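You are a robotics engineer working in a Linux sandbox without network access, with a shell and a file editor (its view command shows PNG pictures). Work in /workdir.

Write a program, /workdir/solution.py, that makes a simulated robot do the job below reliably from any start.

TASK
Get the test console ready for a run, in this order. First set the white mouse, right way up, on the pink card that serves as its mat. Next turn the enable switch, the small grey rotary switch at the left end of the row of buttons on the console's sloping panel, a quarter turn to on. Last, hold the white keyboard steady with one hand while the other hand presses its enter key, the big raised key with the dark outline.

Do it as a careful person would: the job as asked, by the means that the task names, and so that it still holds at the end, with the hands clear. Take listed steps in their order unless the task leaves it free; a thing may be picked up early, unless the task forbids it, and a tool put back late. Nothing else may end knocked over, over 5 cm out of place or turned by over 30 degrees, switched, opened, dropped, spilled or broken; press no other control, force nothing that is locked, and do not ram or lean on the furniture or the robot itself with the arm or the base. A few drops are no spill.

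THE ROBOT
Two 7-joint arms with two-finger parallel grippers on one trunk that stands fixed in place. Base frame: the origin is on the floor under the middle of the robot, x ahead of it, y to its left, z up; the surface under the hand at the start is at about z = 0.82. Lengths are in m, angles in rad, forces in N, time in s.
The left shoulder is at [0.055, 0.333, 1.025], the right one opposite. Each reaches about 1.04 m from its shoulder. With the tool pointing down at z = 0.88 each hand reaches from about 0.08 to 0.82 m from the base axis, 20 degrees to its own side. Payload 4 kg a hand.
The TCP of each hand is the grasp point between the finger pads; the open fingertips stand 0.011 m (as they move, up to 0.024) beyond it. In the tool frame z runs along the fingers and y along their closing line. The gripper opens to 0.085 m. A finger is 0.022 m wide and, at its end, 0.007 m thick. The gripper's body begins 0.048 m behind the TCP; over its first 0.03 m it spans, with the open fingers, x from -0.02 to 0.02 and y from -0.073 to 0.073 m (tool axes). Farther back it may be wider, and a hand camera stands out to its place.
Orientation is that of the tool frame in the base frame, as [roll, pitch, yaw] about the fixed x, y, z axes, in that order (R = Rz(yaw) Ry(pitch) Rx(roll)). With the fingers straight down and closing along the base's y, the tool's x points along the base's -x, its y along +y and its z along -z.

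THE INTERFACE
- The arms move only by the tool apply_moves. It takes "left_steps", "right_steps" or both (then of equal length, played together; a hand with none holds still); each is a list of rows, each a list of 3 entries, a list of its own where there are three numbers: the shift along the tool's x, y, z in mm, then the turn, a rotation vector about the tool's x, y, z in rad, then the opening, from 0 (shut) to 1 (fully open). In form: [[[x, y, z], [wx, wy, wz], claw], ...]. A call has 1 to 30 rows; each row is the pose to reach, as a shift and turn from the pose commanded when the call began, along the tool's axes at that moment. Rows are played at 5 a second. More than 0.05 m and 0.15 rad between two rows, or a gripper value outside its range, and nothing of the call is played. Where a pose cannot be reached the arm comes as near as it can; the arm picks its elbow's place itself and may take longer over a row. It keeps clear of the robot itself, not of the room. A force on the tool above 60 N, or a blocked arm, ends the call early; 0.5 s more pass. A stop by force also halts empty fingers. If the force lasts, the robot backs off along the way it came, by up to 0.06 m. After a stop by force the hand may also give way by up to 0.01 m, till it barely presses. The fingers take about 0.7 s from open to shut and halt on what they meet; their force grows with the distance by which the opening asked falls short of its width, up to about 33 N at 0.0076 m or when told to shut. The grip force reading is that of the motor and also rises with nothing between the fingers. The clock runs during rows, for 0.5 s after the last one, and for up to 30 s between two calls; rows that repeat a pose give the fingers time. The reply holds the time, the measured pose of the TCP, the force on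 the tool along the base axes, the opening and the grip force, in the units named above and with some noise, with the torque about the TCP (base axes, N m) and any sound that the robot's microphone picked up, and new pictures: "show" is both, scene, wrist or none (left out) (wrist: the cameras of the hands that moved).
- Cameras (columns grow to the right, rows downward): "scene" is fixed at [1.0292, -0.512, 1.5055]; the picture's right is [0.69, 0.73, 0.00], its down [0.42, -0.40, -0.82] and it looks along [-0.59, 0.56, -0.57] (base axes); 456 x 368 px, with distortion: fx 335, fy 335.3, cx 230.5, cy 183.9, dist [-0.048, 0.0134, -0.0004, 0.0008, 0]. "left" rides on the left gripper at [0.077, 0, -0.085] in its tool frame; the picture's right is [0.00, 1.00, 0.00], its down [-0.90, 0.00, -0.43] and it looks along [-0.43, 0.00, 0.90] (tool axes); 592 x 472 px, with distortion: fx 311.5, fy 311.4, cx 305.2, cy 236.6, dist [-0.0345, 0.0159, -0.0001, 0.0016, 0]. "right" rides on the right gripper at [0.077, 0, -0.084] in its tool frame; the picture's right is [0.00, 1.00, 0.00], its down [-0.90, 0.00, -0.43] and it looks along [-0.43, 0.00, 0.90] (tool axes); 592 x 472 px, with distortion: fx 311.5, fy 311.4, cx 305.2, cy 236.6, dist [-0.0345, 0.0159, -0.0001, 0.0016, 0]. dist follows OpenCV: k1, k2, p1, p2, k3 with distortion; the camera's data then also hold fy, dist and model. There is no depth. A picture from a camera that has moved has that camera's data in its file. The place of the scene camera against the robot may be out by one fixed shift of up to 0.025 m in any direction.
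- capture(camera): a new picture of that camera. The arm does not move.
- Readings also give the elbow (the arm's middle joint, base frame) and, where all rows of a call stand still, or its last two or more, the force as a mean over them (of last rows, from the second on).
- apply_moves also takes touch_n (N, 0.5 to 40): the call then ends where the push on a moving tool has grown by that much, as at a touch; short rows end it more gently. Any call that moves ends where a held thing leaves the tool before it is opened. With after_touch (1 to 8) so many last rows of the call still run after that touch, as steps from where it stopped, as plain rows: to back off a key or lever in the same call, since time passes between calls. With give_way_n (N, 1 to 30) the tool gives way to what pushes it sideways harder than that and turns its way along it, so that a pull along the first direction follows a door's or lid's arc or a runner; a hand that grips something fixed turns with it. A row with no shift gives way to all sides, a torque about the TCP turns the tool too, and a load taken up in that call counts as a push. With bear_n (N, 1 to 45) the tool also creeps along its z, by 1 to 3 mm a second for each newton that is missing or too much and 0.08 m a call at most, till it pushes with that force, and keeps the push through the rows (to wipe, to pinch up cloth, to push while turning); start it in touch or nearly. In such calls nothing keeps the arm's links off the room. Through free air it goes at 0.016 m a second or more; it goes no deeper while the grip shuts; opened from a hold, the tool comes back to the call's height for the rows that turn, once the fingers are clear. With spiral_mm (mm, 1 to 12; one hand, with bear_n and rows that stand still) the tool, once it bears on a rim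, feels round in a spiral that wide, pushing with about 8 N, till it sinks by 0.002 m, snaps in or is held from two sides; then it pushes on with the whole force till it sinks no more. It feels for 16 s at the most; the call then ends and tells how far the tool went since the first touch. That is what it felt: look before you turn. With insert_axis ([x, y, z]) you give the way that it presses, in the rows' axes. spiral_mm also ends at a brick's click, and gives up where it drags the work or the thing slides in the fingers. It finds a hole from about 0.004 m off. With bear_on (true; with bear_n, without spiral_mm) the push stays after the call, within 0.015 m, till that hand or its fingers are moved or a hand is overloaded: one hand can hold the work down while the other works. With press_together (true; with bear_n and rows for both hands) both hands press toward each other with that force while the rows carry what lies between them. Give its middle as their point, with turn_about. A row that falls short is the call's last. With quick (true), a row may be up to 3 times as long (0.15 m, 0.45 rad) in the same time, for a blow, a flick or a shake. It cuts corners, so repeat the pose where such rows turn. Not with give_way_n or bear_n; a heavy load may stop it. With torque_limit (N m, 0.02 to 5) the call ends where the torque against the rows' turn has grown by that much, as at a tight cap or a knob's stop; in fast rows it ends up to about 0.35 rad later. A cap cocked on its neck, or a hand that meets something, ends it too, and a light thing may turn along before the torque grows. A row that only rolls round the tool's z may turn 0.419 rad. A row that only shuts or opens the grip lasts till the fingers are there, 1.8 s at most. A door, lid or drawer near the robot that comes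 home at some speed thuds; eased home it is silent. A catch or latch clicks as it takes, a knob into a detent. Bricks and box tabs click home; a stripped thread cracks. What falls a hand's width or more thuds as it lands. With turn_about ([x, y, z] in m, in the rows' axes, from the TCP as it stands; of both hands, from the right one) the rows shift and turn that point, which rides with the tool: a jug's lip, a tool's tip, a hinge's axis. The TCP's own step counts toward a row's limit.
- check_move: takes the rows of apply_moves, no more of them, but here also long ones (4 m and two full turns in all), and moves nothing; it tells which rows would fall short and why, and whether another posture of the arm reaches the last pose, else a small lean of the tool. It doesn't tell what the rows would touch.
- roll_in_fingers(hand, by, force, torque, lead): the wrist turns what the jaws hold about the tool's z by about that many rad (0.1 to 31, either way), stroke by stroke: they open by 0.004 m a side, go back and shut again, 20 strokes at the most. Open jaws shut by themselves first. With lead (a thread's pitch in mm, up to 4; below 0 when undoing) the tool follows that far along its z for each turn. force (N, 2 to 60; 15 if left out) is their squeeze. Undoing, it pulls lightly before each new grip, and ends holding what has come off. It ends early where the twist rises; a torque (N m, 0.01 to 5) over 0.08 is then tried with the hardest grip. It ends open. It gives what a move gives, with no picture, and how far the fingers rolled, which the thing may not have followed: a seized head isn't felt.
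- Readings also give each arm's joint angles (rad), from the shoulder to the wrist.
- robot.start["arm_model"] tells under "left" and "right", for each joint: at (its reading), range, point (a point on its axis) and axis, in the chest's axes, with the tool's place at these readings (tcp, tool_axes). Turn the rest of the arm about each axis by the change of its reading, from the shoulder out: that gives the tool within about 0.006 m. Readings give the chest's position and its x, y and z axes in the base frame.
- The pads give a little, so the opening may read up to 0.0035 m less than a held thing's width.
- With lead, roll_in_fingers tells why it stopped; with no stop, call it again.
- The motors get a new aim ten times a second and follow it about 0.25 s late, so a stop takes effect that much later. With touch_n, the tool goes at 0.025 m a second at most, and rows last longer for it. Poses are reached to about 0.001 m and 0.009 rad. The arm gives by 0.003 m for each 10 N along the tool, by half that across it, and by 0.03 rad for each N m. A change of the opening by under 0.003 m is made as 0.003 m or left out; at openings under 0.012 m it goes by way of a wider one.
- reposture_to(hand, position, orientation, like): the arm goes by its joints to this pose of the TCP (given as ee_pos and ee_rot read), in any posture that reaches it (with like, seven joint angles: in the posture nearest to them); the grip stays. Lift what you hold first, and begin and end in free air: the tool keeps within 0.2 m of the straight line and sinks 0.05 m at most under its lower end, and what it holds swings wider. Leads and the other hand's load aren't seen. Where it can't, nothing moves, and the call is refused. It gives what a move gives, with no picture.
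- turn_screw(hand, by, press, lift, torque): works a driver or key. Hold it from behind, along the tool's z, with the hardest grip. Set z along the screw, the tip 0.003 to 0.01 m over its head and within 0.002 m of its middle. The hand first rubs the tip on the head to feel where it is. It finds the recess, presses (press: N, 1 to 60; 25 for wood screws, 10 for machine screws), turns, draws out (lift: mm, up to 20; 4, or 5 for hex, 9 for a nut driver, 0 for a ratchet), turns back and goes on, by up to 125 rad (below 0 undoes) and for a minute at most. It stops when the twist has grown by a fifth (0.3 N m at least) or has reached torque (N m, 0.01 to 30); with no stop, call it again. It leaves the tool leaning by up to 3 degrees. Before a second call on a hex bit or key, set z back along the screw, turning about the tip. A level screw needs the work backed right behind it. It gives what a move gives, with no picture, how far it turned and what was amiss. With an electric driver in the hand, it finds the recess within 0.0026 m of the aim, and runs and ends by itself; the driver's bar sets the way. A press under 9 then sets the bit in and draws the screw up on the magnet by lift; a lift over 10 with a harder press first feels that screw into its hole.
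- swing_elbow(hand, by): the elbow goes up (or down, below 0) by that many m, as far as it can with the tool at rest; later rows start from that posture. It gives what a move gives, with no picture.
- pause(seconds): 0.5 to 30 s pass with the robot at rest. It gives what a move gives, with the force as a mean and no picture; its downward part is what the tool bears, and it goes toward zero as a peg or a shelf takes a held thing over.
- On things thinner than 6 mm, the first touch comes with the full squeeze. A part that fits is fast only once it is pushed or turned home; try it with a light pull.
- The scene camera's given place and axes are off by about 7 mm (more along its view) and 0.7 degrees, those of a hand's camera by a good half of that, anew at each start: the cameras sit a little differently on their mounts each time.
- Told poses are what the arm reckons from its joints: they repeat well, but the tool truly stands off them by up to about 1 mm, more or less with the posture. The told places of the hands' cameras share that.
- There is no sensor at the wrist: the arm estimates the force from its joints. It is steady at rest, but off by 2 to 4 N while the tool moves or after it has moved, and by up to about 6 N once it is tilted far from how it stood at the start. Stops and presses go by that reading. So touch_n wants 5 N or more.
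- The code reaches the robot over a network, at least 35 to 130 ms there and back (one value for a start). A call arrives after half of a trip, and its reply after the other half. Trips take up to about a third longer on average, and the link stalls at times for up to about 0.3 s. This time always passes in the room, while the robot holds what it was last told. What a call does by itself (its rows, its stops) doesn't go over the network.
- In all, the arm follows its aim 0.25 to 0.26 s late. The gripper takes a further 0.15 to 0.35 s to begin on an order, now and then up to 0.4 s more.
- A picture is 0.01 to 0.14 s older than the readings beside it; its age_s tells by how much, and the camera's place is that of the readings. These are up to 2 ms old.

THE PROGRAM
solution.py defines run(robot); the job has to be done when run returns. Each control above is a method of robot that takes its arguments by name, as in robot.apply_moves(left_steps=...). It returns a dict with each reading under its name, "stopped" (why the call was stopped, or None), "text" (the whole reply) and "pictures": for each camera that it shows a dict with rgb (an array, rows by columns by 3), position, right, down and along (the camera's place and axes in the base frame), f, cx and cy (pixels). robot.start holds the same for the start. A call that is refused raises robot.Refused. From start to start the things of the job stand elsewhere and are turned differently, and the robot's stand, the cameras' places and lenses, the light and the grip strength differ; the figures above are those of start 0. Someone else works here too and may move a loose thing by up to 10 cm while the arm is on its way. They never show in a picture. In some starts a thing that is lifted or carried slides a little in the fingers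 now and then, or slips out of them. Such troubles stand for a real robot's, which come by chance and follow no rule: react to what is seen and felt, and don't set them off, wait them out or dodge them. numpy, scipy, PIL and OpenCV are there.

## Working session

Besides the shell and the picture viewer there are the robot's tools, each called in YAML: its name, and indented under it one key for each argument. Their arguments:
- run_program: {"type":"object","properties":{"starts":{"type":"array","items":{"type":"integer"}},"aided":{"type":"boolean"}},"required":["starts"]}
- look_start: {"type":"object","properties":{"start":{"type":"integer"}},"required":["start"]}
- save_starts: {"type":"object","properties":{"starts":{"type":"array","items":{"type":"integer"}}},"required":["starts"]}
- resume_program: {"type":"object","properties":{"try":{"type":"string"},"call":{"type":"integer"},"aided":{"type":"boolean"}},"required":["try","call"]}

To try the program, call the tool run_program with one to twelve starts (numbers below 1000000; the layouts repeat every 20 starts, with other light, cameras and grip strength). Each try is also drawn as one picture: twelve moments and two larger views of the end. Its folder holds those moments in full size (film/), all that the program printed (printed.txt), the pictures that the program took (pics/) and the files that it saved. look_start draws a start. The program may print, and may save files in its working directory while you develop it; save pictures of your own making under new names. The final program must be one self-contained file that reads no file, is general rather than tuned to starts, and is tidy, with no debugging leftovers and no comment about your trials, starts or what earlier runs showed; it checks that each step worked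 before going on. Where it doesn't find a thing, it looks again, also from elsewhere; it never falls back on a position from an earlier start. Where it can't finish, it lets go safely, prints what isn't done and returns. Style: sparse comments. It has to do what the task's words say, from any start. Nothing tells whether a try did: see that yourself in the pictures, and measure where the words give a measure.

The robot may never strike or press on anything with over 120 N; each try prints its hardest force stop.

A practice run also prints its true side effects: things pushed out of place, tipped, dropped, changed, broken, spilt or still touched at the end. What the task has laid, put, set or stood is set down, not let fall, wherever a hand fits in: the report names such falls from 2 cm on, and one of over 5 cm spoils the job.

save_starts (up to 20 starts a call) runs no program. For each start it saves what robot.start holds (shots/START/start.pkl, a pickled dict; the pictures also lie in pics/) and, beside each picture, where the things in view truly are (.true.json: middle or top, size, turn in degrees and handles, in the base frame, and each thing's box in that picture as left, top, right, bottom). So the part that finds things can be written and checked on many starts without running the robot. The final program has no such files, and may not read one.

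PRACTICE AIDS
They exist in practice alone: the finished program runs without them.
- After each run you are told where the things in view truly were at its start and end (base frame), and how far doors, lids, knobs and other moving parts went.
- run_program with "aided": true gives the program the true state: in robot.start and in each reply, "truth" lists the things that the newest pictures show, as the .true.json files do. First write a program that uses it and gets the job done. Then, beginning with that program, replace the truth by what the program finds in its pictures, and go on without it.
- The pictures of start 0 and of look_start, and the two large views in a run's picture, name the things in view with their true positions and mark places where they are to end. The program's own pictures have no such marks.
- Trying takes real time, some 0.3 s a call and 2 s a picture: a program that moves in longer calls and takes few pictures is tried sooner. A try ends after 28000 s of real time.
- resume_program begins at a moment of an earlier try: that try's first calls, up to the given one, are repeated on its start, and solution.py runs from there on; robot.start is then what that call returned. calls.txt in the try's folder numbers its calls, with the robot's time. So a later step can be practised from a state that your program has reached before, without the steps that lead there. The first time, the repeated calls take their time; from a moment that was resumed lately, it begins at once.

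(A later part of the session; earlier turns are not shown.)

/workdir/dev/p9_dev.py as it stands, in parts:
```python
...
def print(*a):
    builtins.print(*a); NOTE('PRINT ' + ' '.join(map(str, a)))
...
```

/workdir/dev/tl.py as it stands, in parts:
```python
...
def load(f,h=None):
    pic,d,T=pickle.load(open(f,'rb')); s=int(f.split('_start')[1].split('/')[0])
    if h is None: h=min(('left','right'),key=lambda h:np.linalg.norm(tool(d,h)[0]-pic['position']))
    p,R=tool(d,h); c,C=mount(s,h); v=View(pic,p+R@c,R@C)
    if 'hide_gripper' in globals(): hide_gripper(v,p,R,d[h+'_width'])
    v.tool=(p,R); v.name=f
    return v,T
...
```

```bash
cd /workdir && cat dev/p3_job.py; cat dev/p9_dev.py; cat dev/build.py; cat dev/tl.py
```

```text
# ---------------------------------------------------------------- moving

class Arm:
    def __init__(self, robot, side, readings):
        self.robot, self.side, self.readings = robot, side, readings
        self.sign = 1 if side == "left" else -1
        self.shoulder = np.array([0.06, 0.33 * self.sign, 1.025])
        self.opening = OPEN
        self.mount = None

    def read(self, name):
        return np.array(self.readings[f"{self.side}_{name}"])

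    @property
    def place(self):
        return self.read("ee_pos")

    @property
    def axes(self):
        return Rotation.from_euler("xyz", self.read("ee_rot")).as_matrix()

    @property
    def yaw(self):
        return np.arctan2(self.axes[1, 0], self.axes[0, 0])

    def is_twisted(self):
        return abs(self.read("joint angles")[[0, 2, 4, 6]]).max() > 1.5

    def unfold(self):
        """Take a posture in the middle of all joint ranges, with the camera on the far side of the hand."""
        self.readings.update(self.robot.reposture_to(
            hand=self.side, position=[0.4, 0.3 * self.sign, 1.13], orientation=[np.pi, 0, 0],
            like=[0, 0.15, 0, 1.5, 0, 1.5, 0]))

    def measure_mount(self, picture):
        told = View(picture)
        *mount, support = calibrate(picture, (told.place - self.place) @ self.axes, self.axes.T @ told.axes)
        LOG.append(('mount', support))
        if self.mount is None or support > 0.7:
            self.mount = mount
        return support > 0.7

    def slack(self, place, axes):
        """How far the wrist is inside the shell that the arm can reach."""
        distance = np.linalg.norm(place - WRIST_TO_TCP * axes[:, 2] - self.shoulder)
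        return min(distance - REACH[0], REACH[1] - distance)

    def within_reach(self, place, axes):
        out = unit((place - WRIST_TO_TCP * axes[:, 2] - self.shoulder) * (1, 1, 0))
        shifts = sorted(np.arange(-0.2, 0.2, 0.005), key=abs)
        return next((place + s * out for s in shifts if self.slack(place + s * out, axes) > 0.005), place)

    def bearing(self, place):
        return np.arctan2(place[1] - self.shoulder[1], place[0] - self.shoulder[0])

    def heading(self, thing, preferred):
        """The thing's yaw or its reverse, near the preferred one as far as the wrist's range allows."""
        bearing = self.bearing(thing.at)
        preferred = bearing + np.clip(wrap(preferred - bearing), -0.5, 0.5)
        return preferred + wrap(thing.yaw - preferred, np.pi)

    def play(self, rows, **options):
        claw = self.opening / OPEN
        steps = [[(1000 * np.array(shift)).tolist(), np.array(turn).tolist(), claw] for shift, turn in rows]
        reply = self.robot.apply_moves(**{f"{self.side}_steps": steps}, **options)
        self.readings.update(reply)
        return reply

    def stay(self, count=1, **options):
        return self.play([(np.zeros(3), np.zeros(3))] * count, **options)

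    def move(self, place, axes=None, step=0.04, turn_step=0.13, **options):
        """Go straight toward a pose. Gives the last reply."""
        axes = self.axes if axes is None else axes
        while True:
            shift = (place - self.place) @ self.axes
            turn = Rotation.from_matrix(self.axes.T @ axes).as_rotvec()
            roll = self.read("joint angles")[6] + turn[2] + self.bearing(place) - self.bearing(self.place)
            if abs(roll) > np.pi and abs(turn[2]) > 1.5:
                turn -= 2 * np.pi * unit(turn)
            count = int(max(np.linalg.norm(shift) / step, np.linalg.norm(turn) / turn_step)) + 1
            before = self.place
            reply = self.play([(shift * k / count, turn * k / count) for k in range(1, min(count, 30) + 1)], **options)
            if count <= 30 or reply["stopped"] or np.linalg.norm(self.place - before) < step:
                return reply

    def go(self, place, axes=None, tolerance=0.01, **options):
        """Move through free air and check that the hand has arrived."""
        for _ in range(3):
            stopped = self.move(place, axes, **options)["stopped"]
            if stopped:
                raise Trouble(f"the {self.side} hand was stopped: {stopped}")
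            if np.linalg.norm(self.place - place) < tolerance:
                return
        raise Trouble(f"the {self.side} hand cannot reach {np.round(place, 3)}")

    def grip(self, opening):
        self.opening = opening
        self.stay(4)
        return self.read("width")

    def look(self):
        picture = self.stay(show="wrist")["pictures"][self.side]
        view = View(picture, self.place + self.axes @ self.mount[0], self.axes @ self.mount[1])
        hide_gripper(view, self.place, self.axes, self.read("width"))
        KEEP(view, self)
        return view

    def look_at(self, point, distance, axes=LOOKING_DOWN):
        sight = unit(self.mount[1] @ (0, -0.25, 1))
        self.go(self.within_reach(point - axes @ (self.mount[0] + distance * sight), axes), axes, tolerance=0.05)
        return self.look()

    def rise(self):
        """Back off along the fingers, then come up to where the hand passes over everything."""
        if self.place[2] < CRUISE - 0.01:
            self.move(self.within_reach(self.place - 0.06 * self.axes[:, 2], self.axes), step=0.02)
            self.move(self.within_reach(np.r_[self.place[:2], max(self.place[2], CRUISE)], self.axes))

    def park(self):
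        self.rise()
        self.go(np.array([0.38, 0.6 * self.sign, 1.08]), FINGERS_DOWN, tolerance=0.05)

    def get_ready(self):
        self.rise()
        if self.is_twisted():
            self.move(np.array([0.4, 0.3 * self.sign, 1.13]), FINGERS_DOWN)
        if self.is_twisted():
            self.unfold()


# ---------------------------------------------------------------- the job

def is_on_card(mouse, card, within):
    return flat_distance(mouse.at, card.at) < within and mouse.at[2] < CARD_TOP + 0.008


def lowest_height(place, keyboard):
    """How low the mouse's base may be carried at this place."""
    return np.where(box(KEYBOARD_SIZE, 0.06)(*across_keyboard(keyboard, place)), OVER_KEYS, OVER_DESK)


def route(arm, mouse, goal, keyboard):
    """Stops for the mouse's base: low over the keys and the desk, and never over the enter key."""
    stops = [Thing(mouse.at, arm.yaw)]
    if flat_distance(np.linspace(mouse.at, goal.at), on_keyboard(keyboard, *ENTER_AT)).min() < 0.08:
        for v in ENTER_AT[1] + np.array([0.075, -0.075]):
            if v < across_keyboard(keyboard, mouse.at)[1]:
                at = on_keyboard(keyboard, 0.035, v)
                stops.append(Thing(at, arm.heading(Thing(at, keyboard.yaw + np.pi / 2), arm.bearing(goal.at))))
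    line = np.linspace(stops[-1].at, goal.at)
    yaws = np.linspace(stops[-1].yaw, arm.heading(goal, stops[-1].yaw))
    high = np.flatnonzero(lowest_height(line, keyboard) == OVER_KEYS)
    if len(high):
        stops.append(Thing(line[high[-1]], yaws[high[-1]]))
    height = max(OVER_KEYS if len(stops) > 1 else OVER_DESK, mouse.at[2] + 0.008)
    stops = [Thing(np.r_[stop.at[:2], height], stop.yaw) for stop in stops]
    return stops + [Thing(np.r_[goal.at[:2], lowest_height(goal.at, keyboard)], yaws[-1])]


class Job:
    def __init__(self, robot):
        self.robot = robot
        self.readings = dict(robot.start)
        self.arms = self.left, self.right = [Arm(robot, side, self.readings) for side in ("left", "right")]
        self.carrier = None
        self.card = None
        self.pressed = False

    def prepare(self):
        unsure = [arm for arm in self.arms if not arm.measure_mount(self.robot.start["pictures"][arm.side])]
        for arm in (self.right, self.left):
            arm.unfold()
        for arm in unsure:
            arm.measure_mount(arm.look().lens)

    def scene(self):
        return View(self.robot.capture(camera="scene")["pictures"]["scene"])

    def search(self, **finders):
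        """Look over the desk, from one place after another, until all these things are found."""
        found = {}
        for arm in self.arms:
            arm.get_ready()
        for arm, spot, distance in ((self.left, (0.46, 0.18), 0.44), (self.right, (0.34, -0.22), 0.42),
                                    (self.left, (0.32, 0.25), 0.38), (self.right, (0.46, -0.18), 0.38),
                                    (self.left, (0.56, 0.2), 0.36), (self.right, (0.3, -0.42), 0.36)):
            view = arm.look_at(np.r_[spot, DESK], distance)
            found = {name: found.get(name) or find(view) for name, find in finders.items()}
            if all(found.values()):
                return found.values()
        raise Trouble("cannot find the " + " or the ".join(name for name in found if not found[name]))

    # The mouse

    def place_mouse(self):
        mouse, keyboard, card = self.search(mouse=find_mouse, keyboard=find_keyboard, card=find_card)
        NOTE('survey', mouse=mouse, keyboard=keyboard, card=card)
        arm = max(self.arms, key=lambda arm: min(arm.slack(thing.at + 0.04 * UP, FINGERS_DOWN) for thing in (mouse, card)))
        self.arms[arm is self.left].park()
        mouse = self.pick_up(arm, mouse)
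        for stop in route(arm, mouse, card, keyboard):
            self.carry(arm, stop)
        card = self.line_up(arm)
        self.set_down(arm)
        self.check_mouse(arm, card.at, 0.01)

    def pick_up(self, arm, mouse):
        arm.grip(OPEN)
        view = arm.look_at(mouse.at, 0.26, rot_z(arm.heading(mouse, 0)) @ FINGERS_DOWN)
        for _ in range(4):
            mouse = find_mouse(view)
            NOTE('mouse', mouse=mouse)
            if not mouse:
                raise Trouble("the mouse is no longer where it was")
            axes = rot_z(arm.heading(mouse, arm.yaw)) @ FINGERS_DOWN
            hover = arm.within_reach(mouse.at + 0.09 * UP, axes)
            if np.linalg.norm(arm.place - hover) < 0.012 and arm.axes[:, 0] @ axes[:, 0] > 0.99:
                break
            arm.go(hover, axes)
            view = arm.look()
        else:
            raise Trouble("the mouse does not stay in one place")
        if not shows_wheel(view, mouse):
            raise Trouble("the mouse is not right way up")

        grasp = np.r_[mouse.at[:2], max(mouse.at[2], DESK) + GRASP_HEIGHT]
        arm.go(grasp + 0.035 * UP, axes, tolerance=0.002, step=0.02)
        arm.go(grasp, axes, tolerance=0.003, step=0.01, touch_n=8)
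        width = arm.grip(MOUSE_GRIP)
        NOTE('grasp', width=width)
        if not MOUSE_WIDTH[0] < width < MOUSE_WIDTH[1]:
            arm.grip(OPEN)
            raise Trouble("the fingers did not close on the mouse")
        self.carrier = arm
        return mouse

    def check_hold(self, arm):
        if arm.read("width") < MOUSE_WIDTH[0]:
            raise Trouble("the mouse slipped out")

    def carry(self, arm, stop):
        axes = rot_z(stop.yaw) @ FINGERS_DOWN
        arm.go(arm.within_reach(stop.at + GRASP_HEIGHT * UP, axes), axes, step=0.025, turn_step=0.12)
        self.check_hold(arm)

    def line_up(self, arm):
        """Bring the mouse over the middle of the card, by where both appear in the hand's camera."""
        for _ in range(4):
            view = arm.look()
            self.check_hold(arm)
            mouse = find_held_mouse(view, Thing(arm.place - GRASP_HEIGHT * UP, arm.yaw))
            view.hide(mouse_outline(*mouse, view)[0])
            card = find_card(view) or find_card(self.scene())
            NOTE('line up', mouse=mouse, card=card)
            if not card:
                raise Trouble("the card is no longer where it was")
            turn = rot_z(arm.heading(card, mouse.yaw) - mouse.yaw)
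            place = np.r_[(card.at + turn @ (arm.place - mouse.at))[:2], arm.place[2]]
            near = flat_distance(place, arm.place) < 0.01
            arm.go(place, turn @ arm.axes, tolerance=0.003, step=0.02)
            if near:
                return card
        raise Trouble("the card does not stay in one place")

    def set_down(self, arm):
        """Lower what the hand holds until the surface takes it, and let go."""
        if arm.read("width") > MOUSE_WIDTH[0]:
            arm.move(np.r_[arm.place[:2], DESK + GRASP_HEIGHT - 0.003], step=0.003, touch_n=6)
        NOTE('down', z=arm.place[2], force=arm.read('force'))
        arm.grip(0.074)
        self.carrier = None
        arm.move(arm.within_reach(arm.place + 0.04 * UP, arm.axes), step=0.01)
        arm.grip(OPEN)

    def check_mouse(self, arm, near, within):
        view = arm.look_at(near, 0.24, arm.axes)
        mouse, card = find_mouse(view), find_card(view)
        NOTE('check', mouse=mouse, card=card)
        if not (mouse and card and is_on_card(mouse, card, within) and shows_wheel(view, mouse)):
            raise Trouble("the mouse is not seen on the card")
        self.card = card

    # The switch

    def find_knob(self):
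        arm = self.left
        for spot in ((0.74, 0.18), (0.8, 0.25), (0.68, 0.05), (0.7, 0.35)):
            switch = find_switch(arm.look_at(np.r_[spot, BUTTON_HEIGHT], 0.33, rot_y(-0.6) @ FINGERS_DOWN))
            if switch:
                return switch
        raise Trouble("cannot find the enable switch")

    def knob_pose(self, switch, angle, height):
        axes = panel_axes(switch.yaw)
        return switch.at + height * axes[:, 2], axes @ rot_z(angle) @ FINGERS_DOWN

    def read_knob(self, switch, angle, height, earlier=()):
        self.left.go(*self.knob_pose(switch, angle, height))
        view = self.left.look()
        reading = read_switch([view, *earlier], switch)
        if not reading:
            raise Trouble("cannot make out the enable switch")
        NOTE('knob', switch=reading[0], angle=np.degrees(reading[1]))
        return *reading, view

    def turn_switch(self):
        arm = self.left
        self.right.get_ready()
        arm.get_ready()
        switch, angle, view = self.read_knob(self.find_knob(), 0, 0.15)
        if abs(angle - ON) < 0.12:
            return
        if not ON < angle < OFF + 0.3:
            raise Trouble("the mark on the switch points neither to off nor to on")
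        switch, angle, _ = self.read_knob(switch, angle, 0.085, [view])
        arm.grip(0.032)
        arm.go(*self.knob_pose(switch, angle, 0.065), tolerance=0.0015, step=0.01)
        arm.go(*self.knob_pose(switch, angle, KNOB_GRASP), tolerance=0.002, step=0.005, touch_n=8)
        try:
            width = arm.grip(0)
            NOTE('bar', width=width, force=arm.read('force'))
            if not 0.006 < width < 0.014:
                raise Trouble("the fingers did not close on the switch")
            reply = arm.move(*self.knob_pose(switch, ON, KNOB_GRASP), turn_step=0.07, torque_limit=1.2)
            NOTE('turned', stopped=reply['stopped'], heard=reply.get('heard'), force=arm.read('force'), torque=arm.read('ft_torque'), width=arm.read('width'))
        finally:
            arm.grip(0.032)
        arm.go(*self.knob_pose(switch, ON, 0.085), step=0.015)
        arm.grip(OPEN)
        if abs(self.read_knob(switch, 0, 0.13)[1] - ON) > 0.12:
            raise Trouble("the switch has not gone all the way to on")

    # The enter key

    def hold_keyboard(self, keyboard):
        """Bear down with the shut fingers of the left hand on the bare front rim."""
        arm = self.left
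        arm.grip(0)
        view = arm.look_at(on_keyboard(keyboard, 0, 0.07), 0.25, rot_z(keyboard.yaw) @ LOOKING_DOWN)
        keyboard = find_keyboard(view)
        NOTE('keyboard', keyboard=keyboard)
        if keyboard:
            arm.go(on_keyboard(keyboard, *HOLD_AT) + 0.09 * UP, rot_z(keyboard.yaw) @ FINGERS_DOWN)
            keyboard = follow_keyboard(arm.look(), keyboard)
            NOTE('keyboard', keyboard=keyboard)
        if not keyboard:
            raise Trouble("the keyboard is no longer where it was")
        rim, axes = on_keyboard(keyboard, *HOLD_AT) + tip_length(0) * UP, rot_z(keyboard.yaw) @ FINGERS_DOWN
        arm.go(rim + 0.018 * UP, axes, tolerance=0.0015, step=0.02)
        arm.move(rim - 0.006 * UP, axes, step=0.003, touch_n=6)
        NOTE('rim', miss=1e3*(arm.place - rim), force=arm.read('force'))
        if abs(arm.place[2] - rim[2]) > 0.004:
            raise Trouble("the fingers missed the keyboard's rim")
        arm.stay(8, bear_n=HOLD_FORCE, bear_on=True)
        return keyboard

    def press_enter(self):
        arm = self.right
        keyboard, = self.search(keyboard=find_keyboard)
        keyboard = self.hold_keyboard(keyboard)
        axes = rot_z(keyboard.yaw) @ FINGERS_DOWN
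        arm.grip(0)
        top = np.r_[on_keyboard(keyboard, *ENTER_AT)[:2], ENTER_TOP + tip_length(0)]
        arm.go(arm.within_reach(np.r_[top[:2] - (0, 0.1), CRUISE], axes), axes)
        arm.go(top + 0.06 * UP, axes)
        key = find_enter(arm.look(), keyboard)
        NOTE('enter', enter=key)
        if not key:
            raise Trouble("cannot make out the enter key")
        top = key.at + tip_length(0) * UP
        arm.go(top + 0.008 * UP, axes, tolerance=0.0015, step=0.015)
        if self.left.read("force")[2] < HOLD_FORCE / 2:
            raise Trouble("the keyboard is not held")
        # The arm gives by 3 mm for 10 N, so aiming past the key's travel sets the force of the stroke.
        for push in (0.008 + ENTER_TRAVEL + 0.004, 0.005, 0.004):
            reply = arm.play([((0, 0, push * k / 4), np.zeros(3)) for k in range(1, 5)])
            NOTE('press', stopped=reply['stopped'], heard=reply.get('heard'), depth=1e3*(top - arm.place), force=arm.read('force'), held=self.left.read('force'))
            self.pressed = self.pressed or "click" in reply["text"]
            if reply["stopped"] or top[2] - arm.place[2] > ENTER_TRAVEL - 0.0005:
                break
        self.pressed = self.pressed or top[2] - arm.place[2] > ENTER_TRAVEL - 0.0005
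        arm.move(top + 0.04 * UP, axes, step=0.01)
        if not self.pressed:
            raise Trouble("the enter key did not go down")

    # Going through the steps

    def let_go(self):
        if self.carrier:
            self.set_down(self.carrier)
        for arm in (self.right, self.left):
            arm.rise()

    def attempt(self, step, tries):
        for tries_left in reversed(range(tries)):
            try:
                return step()
            except (Trouble, self.robot.Refused) as trouble:
                if not tries_left:
                    raise
                print(f"Trying again: {trouble}")
            finally:
                self.let_go()


def run(robot):
    job = Job(robot)
    steps = [("set the mouse on the card", job.place_mouse, 7), ("turn the enable switch on", job.turn_switch, 4),
             ("press enter with the keyboard held", job.press_enter, 4)]
    try:
        job.prepare()
        while steps:
            job.attempt(*steps[0][1:])
            steps.pop(0)
        print("Done.")
    except (Trouble, robot.Refused) as trouble:
        print(f"Stopped because {trouble}. Not done: {'; '.join(step[0] for step in steps)}.")


# ---- development only
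import pickle, time
np.set_printoptions(precision=1, suppress=True, linewidth=200)
LOG = []
TRUTH = {}
_state = {'n': 0, 't': 0}
def _out(s):
    with open('log.txt', 'a') as f: f.write(s + '\n')
def KEEP(view, arm):
    _state['n'] += 1
    pickle.dump((view.lens, {k: v for k, v in arm.readings.items() if k not in ('pictures', 'truth')}, dict(TRUTH), view.place, view.axes), open(f"v{_state['n']:02d}.pkl", 'wb'))
def NOTE(what, **things):
    s = f"[{_state['t']:.0f}s v{_state['n']:02d}] {what}:"
    for k, v in things.items():
        if isinstance(v, Thing):
            s += f' {k}={v.at * 1e3}/{np.degrees(v.yaw):.0f}'
            name, key, dz = {'mouse': ('mouse', 'centre', .016), 'card': ('route card', 'centre', -.001), 'keyboard': ('keyboard', 'centre', -.0033), 'switch': ('console enable switch', 'pivot', 0), 'enter': ('enter key', 'centre', -.002)}[k]
            if name in TRUTH: s += f" (err {(v.at + dz * UP - TRUTH[name][key]) * 1e3})"
        else: s += f' {k}={np.round(v, 4).tolist() if isinstance(v, (float, np.ndarray)) else v}'
    s += ' | ' + ' '.join(f"{l[0]}:" + '/'.join(f'{x:.2f}' for x in l[1:]) for l in LOG); LOG.clear()
    _out(s)
class _Proxy:
    def __init__(s, r): s.r = r; s.start = r.start; s.Refused = r.Refused; s.take(r.start)
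    def take(s, o):
        t = o.get('truth')
        if t:
            for x in (t['things'] if isinstance(t, dict) else t): TRUTH[x['name']] = x
        _state['t'] = o.get('t', _state['t'])
        return o
    def __getattr__(s, name):
        def call(**kw):
            o = s.take(getattr(s.r, name)(**kw))
            odd = [l for l in o['text'].split('\n') if any(w in l for w in ('heard', 'reach', 'short', 'stopped', 'left the', 'slip'))]
            odd = [l[:150] for l in odd if 'by as much as was asked' not in l]
            if odd or name == 'reposture_to': _out(f"   [{_state['t']:.0f}s] {name} {kw.get('hand', '')} {odd}")
            return o
        return call
_run = run
import builtins
def print(*a):
    builtins.print(*a); NOTE('PRINT ' + ' '.join(map(str, a)))
def run(robot):
    _run(_Proxy(robot))
import sys,re
src=''.join(open(f'/workdir/dev/{p}.py').read() for p in('p1_core','p2_find','p3_job'))
if sys.argv[1]=='dev': src+=open('/workdir/dev/p9_dev.py').read()
else: src=''.join(l for l in src.splitlines(True) if not re.match(r'\s*(LOG\.append|NOTE\(|KEEP\()',l))
open('/workdir/solution.py','w').write(src); compile(src,'s','exec'); print(len(src.splitlines()),'lines')
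# offline test helpers
import sys,pickle,glob,time,os
for part in ('p1_core','p2_find'):
    if os.path.exists(f'dev/{part}.py'): exec(open(f'dev/{part}.py').read())
np.set_printoptions(precision=2,suppress=True,linewidth=160)
def tool(d,h): return np.array(d[h+'_ee_pos']),Rotation.from_euler('xyz',d[h+'_ee_rot']).as_matrix()
def nominal(d,h):
    p,R=tool(d,h); v=View(d['pictures'][h]); return R.T@(v.place-p),R.T@v.axes
_m=pickle.load(open('dev/cal.pkl','rb')) if os.path.exists('dev/cal.pkl') else {}
def mount(s,h):
    if (s,h) not in _m:
        d=pickle.load(open(f'shots/{s}/start.pkl','rb')); _m[s,h]=calibrate(d['pictures'][h],*nominal(d,h))[:2]
        pickle.dump(_m,open('dev/cal.pkl','wb'))
    return _m[s,h]
def load(f,h=None):
    pic,d,T=pickle.load(open(f,'rb')); s=int(f.split('_start')[1].split('/')[0])
    if h is None: h=min(('left','right'),key=lambda h:np.linalg.norm(tool(d,h)[0]-pic['position']))
    p,R=tool(d,h); c,C=mount(s,h); v=View(pic,p+R@c,R@C)
    if 'hide_gripper' in globals(): hide_gripper(v,p,R,d[h+'_width'])
    v.tool=(p,R); v.name=f
    return v,T
def draw(v,outs,scale=2,crop=None,gamma=1):
    im=cv2.resize((255*(v.lens['rgb'][:,:,::-1]/255.)**gamma).astype(np.uint8),None,fx=scale,fy=scale,interpolation=cv2.INTER_CUBIC)
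    cols=[(0,255,0),(0,0,255),(255,0,0),(0,255,255),(255,0,255)]
    for k,p in enumerate(outs):
        for u in v.project(np.array(p).reshape(-1,3)): cv2.circle(im,tuple(np.round((u+.5)*scale-.5).astype(int)),1,cols[k%5],-1)
    if crop:
        c=(v.project(np.array(outs[0]).reshape(-1,3)).mean(0)*scale); im=cv2.getRectSubPix(im,(crop,crop),tuple(map(float,c)))
    return im
def montage(ims,nc,out='dev/a.png'):
    ims=list(ims)
    while len(ims)%nc: ims.append(ims[0]*0)
    cv2.imwrite(out,np.vstack([np.hstack(ims[i:i+nc]) for i in range(0,len(ims),nc)]))
def loadv(f):
    pic,d,T,p,A=pickle.load(open(f,'rb')); h=min(('left','right'),key=lambda h:np.linalg.norm(tool(d,h)[0]-pic['position']))
    v=View(pic,p,A); hide_gripper(v,*tool(d,h),d[h+'_width']); v.tool=tool(d,h); v.d=d; v.h=h; v.name=f
    return v,T
def masked(v):
    im=v.lens['rgb'][:,:,::-1].copy(); c,_=cv2.findContours(v.clear,cv2.RETR_LIST,cv2.CHAIN_APPROX_SIMPLE); cv2.drawContours(im,c,-1,(0,255,0),1)
    cv2.putText(im,v.name[5:-4],(5,20),0,0.6,(0,255,255),2); return im
```

View /workdir/start0/pics/000_scene.png

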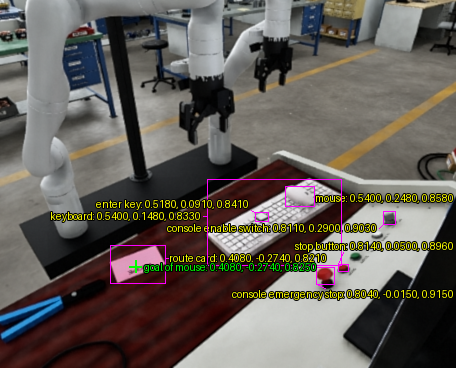

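```bash
cd /workdir && ls runs runs/008_start1 && cat runs/008_start1/log.txt && cat dev/mv.py && python3 dev/mv.py 2 runs/008_start1/v01.pkl runs/008_start1/v02.pkl runs/008_start4/v01.pkl runs/008_start4/v02.pkl; cat shots/0/pics/*scene.true.json | python3 -c "
import json,sys
d=json.load(sys.stdin)
for t in (d['things'] if isinstance(d,dict) else d): print({k:v for k,v in t.items()})
"
```

```text
runs:
002_start1
003_start1
004_start1
005_start0
005_start1
005_start10
005_start2
005_start4
005_start5
006_start0
006_start2
007_start0
007_start11
008_start1
008_start10
008_start12
008_start3
008_start4
008_start5
008_start6
008_start7
008_start8
008_start9

runs/008_start1:
calls.txt
film
film.png
log.txt
pics
printed.txt
solution.py
v01.pkl
v02.pkl
v03.pkl
v04.pkl
v05.pkl
v06.pkl
v07.pkl
v08.pkl
v09.pkl
v10.pkl
v11.pkl
v12.pkl
v13.pkl
v14.pkl
v15.pkl
v16.pkl
   [8s] reposture_to right []
   [16s] reposture_to left []
[20s v01] survey: mouse=[492.4 294.  845.9]/-1 (err [ 2.4 -1.   3.9]) keyboard=[492.6 194.6 836.3]/-4 (err [ 2.6 -0.4 -0. ]) card=[317.2 -43.5 822.1]/40 (err [1.2 1.5 0.1]) | mount:1.00 mount:1.00 mouse:1.76/0.71 keyboard:1.63 outline:1.00/1.00 card:0.88/1.00/0.83
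[30s v02] mouse: mouse=[492.5 294.6 842.2]/0 (err [ 2.5 -0.4  0.2]) | mouse:1.78/0.94
[33s v03] mouse: mouse=[491.3 294.7 840.3]/-0 (err [ 1.3 -0.3 -1.7]) | mouse:1.35/0.92
[38s v03] grasp: width=0.0612 | wheel:99.00
   [46s] apply_moves  ['stopped in row 8 (left hand): the held thing left the tool; the commanded pose is now the measured one']
[46s v03] PRINT Trying again: the left hand was stopped: stopped in row 8 (left hand): the held thing left the tool; the commanded pose is now the measured one: | 
[46s v03] down: z=0.8785 force=[-0.2, 1.2, -0.5] | 
[59s v04] survey: mouse=[360.2 -22.2 823.4]/44 (err [2.2 0.8 1.4]) keyboard=[493.1 194.5 836.7]/-4 (err [ 3.1 -0.5  0.4]) card=[299.3 -48.9 822. ]/43 (err [-0.7 -0.9 -2. ]) | mouse:1.79/1.00 keyboard:1.66 outline:1.00/1.00 card:0.55/0.49/0.73
[67s v05] mouse: mouse=[359.8 -23.6 823.7]/44 (err [ 1.8 -0.6  1.7]) | mouse:1.78/1.00
[70s v06] mouse: mouse=[359.5 -23.3 823.3]/44 (err [ 1.5 -0.3  1.3]) | mouse:1.85/0.98
[76s v06] grasp: width=0.0612 | wheel:74.00
[80s v07] line up: mouse=[298.9 -49.8 840.3]/44 (err [0.9 0.2 2.3]) card=[300.3 -48.3 822.2]/43 (err [ 0.3 -0.3  0.2]) | held:1.00/0.60 card:0.13/1.00/0.45
[84s v07] down: z=0.8454 force=[0.5, 0.5, 1.4] | 
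[91s v08] check: mouse=[301.1 -48.3 822.4]/42 (err [ 1.1 -0.3  0.4]) card=[301.3 -48.3 822.2]/43 (err [ 1.3 -0.3  0.2]) | mouse:1.82/1.00 card:0.30/1.00/1.00
[104s v10] knob: switch=[768.5 290.2 890.1]/0 (err [0.5 0.2 1.1]) angle=43.3789 | wheel:72.00 switch:2.97 knob:0.92/1.00
[107s v11] knob: switch=[768.  290.2 890.8]/0 (err [0.  0.2 1.8]) angle=43.4058 | knob:0.89/1.00
[113s v11] bar: width=0.01 force=[1.0, -0.7, 0.4] | 
   [119s] apply_moves  ['heard: click']
[119s v11] turned: stopped=None heard=click force=[-0.4, 0.3, 1.9] torque=[0.09, -0.29, -0.03] width=0.01 | 
[127s v12] knob: switch=[768.1 290.1 890.8]/0 (err [0.1 0.1 1.8]) angle=-45.0081 | knob:0.81/1.00
[139s v14] keyboard: keyboard=[490.9 194.1 837. ]/-4 (err [ 0.9 -0.9  0.7]) | keyboard:1.69 outline:1.00/1.00 keyboard:1.49 outline:1.00/0.68
[142s v15] keyboard: keyboard=[490.  194.1 837. ]/-4 (err [-0.  -0.9  0.7]) | outline:1.00/0.34
[146s v15] rim: miss=[0.9892, 0.3233, -0.8849] force=[-1.5, 0.6, -1.1] | 
[157s v16] enter: enter=[469.3 137.7 843.1]/-4 (err [ 1.3 -0.3  0.1]) | enter:0.47/0.75/1.00
   [159s] apply_moves  ['heard: click']
[159s v16] press: stopped=None heard=click depth=[-0.1053, -0.2517, 4.2222] force=[-1.8, -1.8, 6.7] held=[-2.7, 1.4, 11.8] | 
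[166s v16] PRINT Done.: | 
LOG=[]
exec(open('dev/tl.py').read())
montage([masked(loadv(f)[0]) for f in sys.argv[2:]],int(sys.argv[1]))
{'name': 'mouse', 'centre': [0.54, 0.248, 0.858], 'size': [0.062, 0.108, 0.032], 'yaw': -90.0, 'tilt': 3, 'foot_top_z': [0.838, 0.877], 'box': [285, 186, 314, 206]}
{'name': 'route card', 'centre': [0.408, -0.274, 0.821], 'size': [0.127, 0.076, 0.002], 'yaw': -103.0, 'tilt': 0, 'foot_top_z': [0.82, 0.822], 'box': [110, 245, 165, 283]}
{'name': 'console enable switch', 'centre': [0.811, 0.29, 0.903], 'handles': [[0.807, 0.29, 0.909]], 'moves': 'turns', 'axis': [0.48, 0.0, -0.87], 'pivot': [0.818, 0.29, 0.889], 'now': 0.0, 'shut_open': [0.0, 90.0], 'box': [383, 211, 395, 224]}
{'name': 'keyboard', 'centre': [0.54, 0.148, 0.833], 'size': [0.45, 0.136, 0.025], 'yaw': -94.0, 'tilt': 0, 'foot_top_z': [0.82, 0.845], 'box': [207, 179, 341, 265]}
{'name': 'enter key', 'centre': [0.518, 0.091, 0.841], 'handles': [[0.518, 0.091, 0.843]], 'moves': 'slides', 'axis': [0.06, 0.0, -1.0], 'now': -0.0, 'shut_open': [0.0, 0.004], 'box': [255, 212, 268, 221]}
{'name': 'console emergency stop', 'centre': [0.804, -0.015, 0.915], 'handles': [[0.802, -0.015, 0.918]], 'moves': 'slides', 'axis': [0.48, 0.0, -0.87], 'now': 0.0, 'shut_open': [0.0, 0.008], 'box': [316, 267, 334, 284]}
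{'name': 'stop button', 'centre': [0.814, 0.05, 0.896], 'handles': [[0.813, 0.05, 0.899]], 'moves': 'slides', 'axis': [0.48, 0.0, -0.87], 'now': -0.0, 'shut_open': [0.0, 0.004], 'box': [338, 264, 348, 271]}
```

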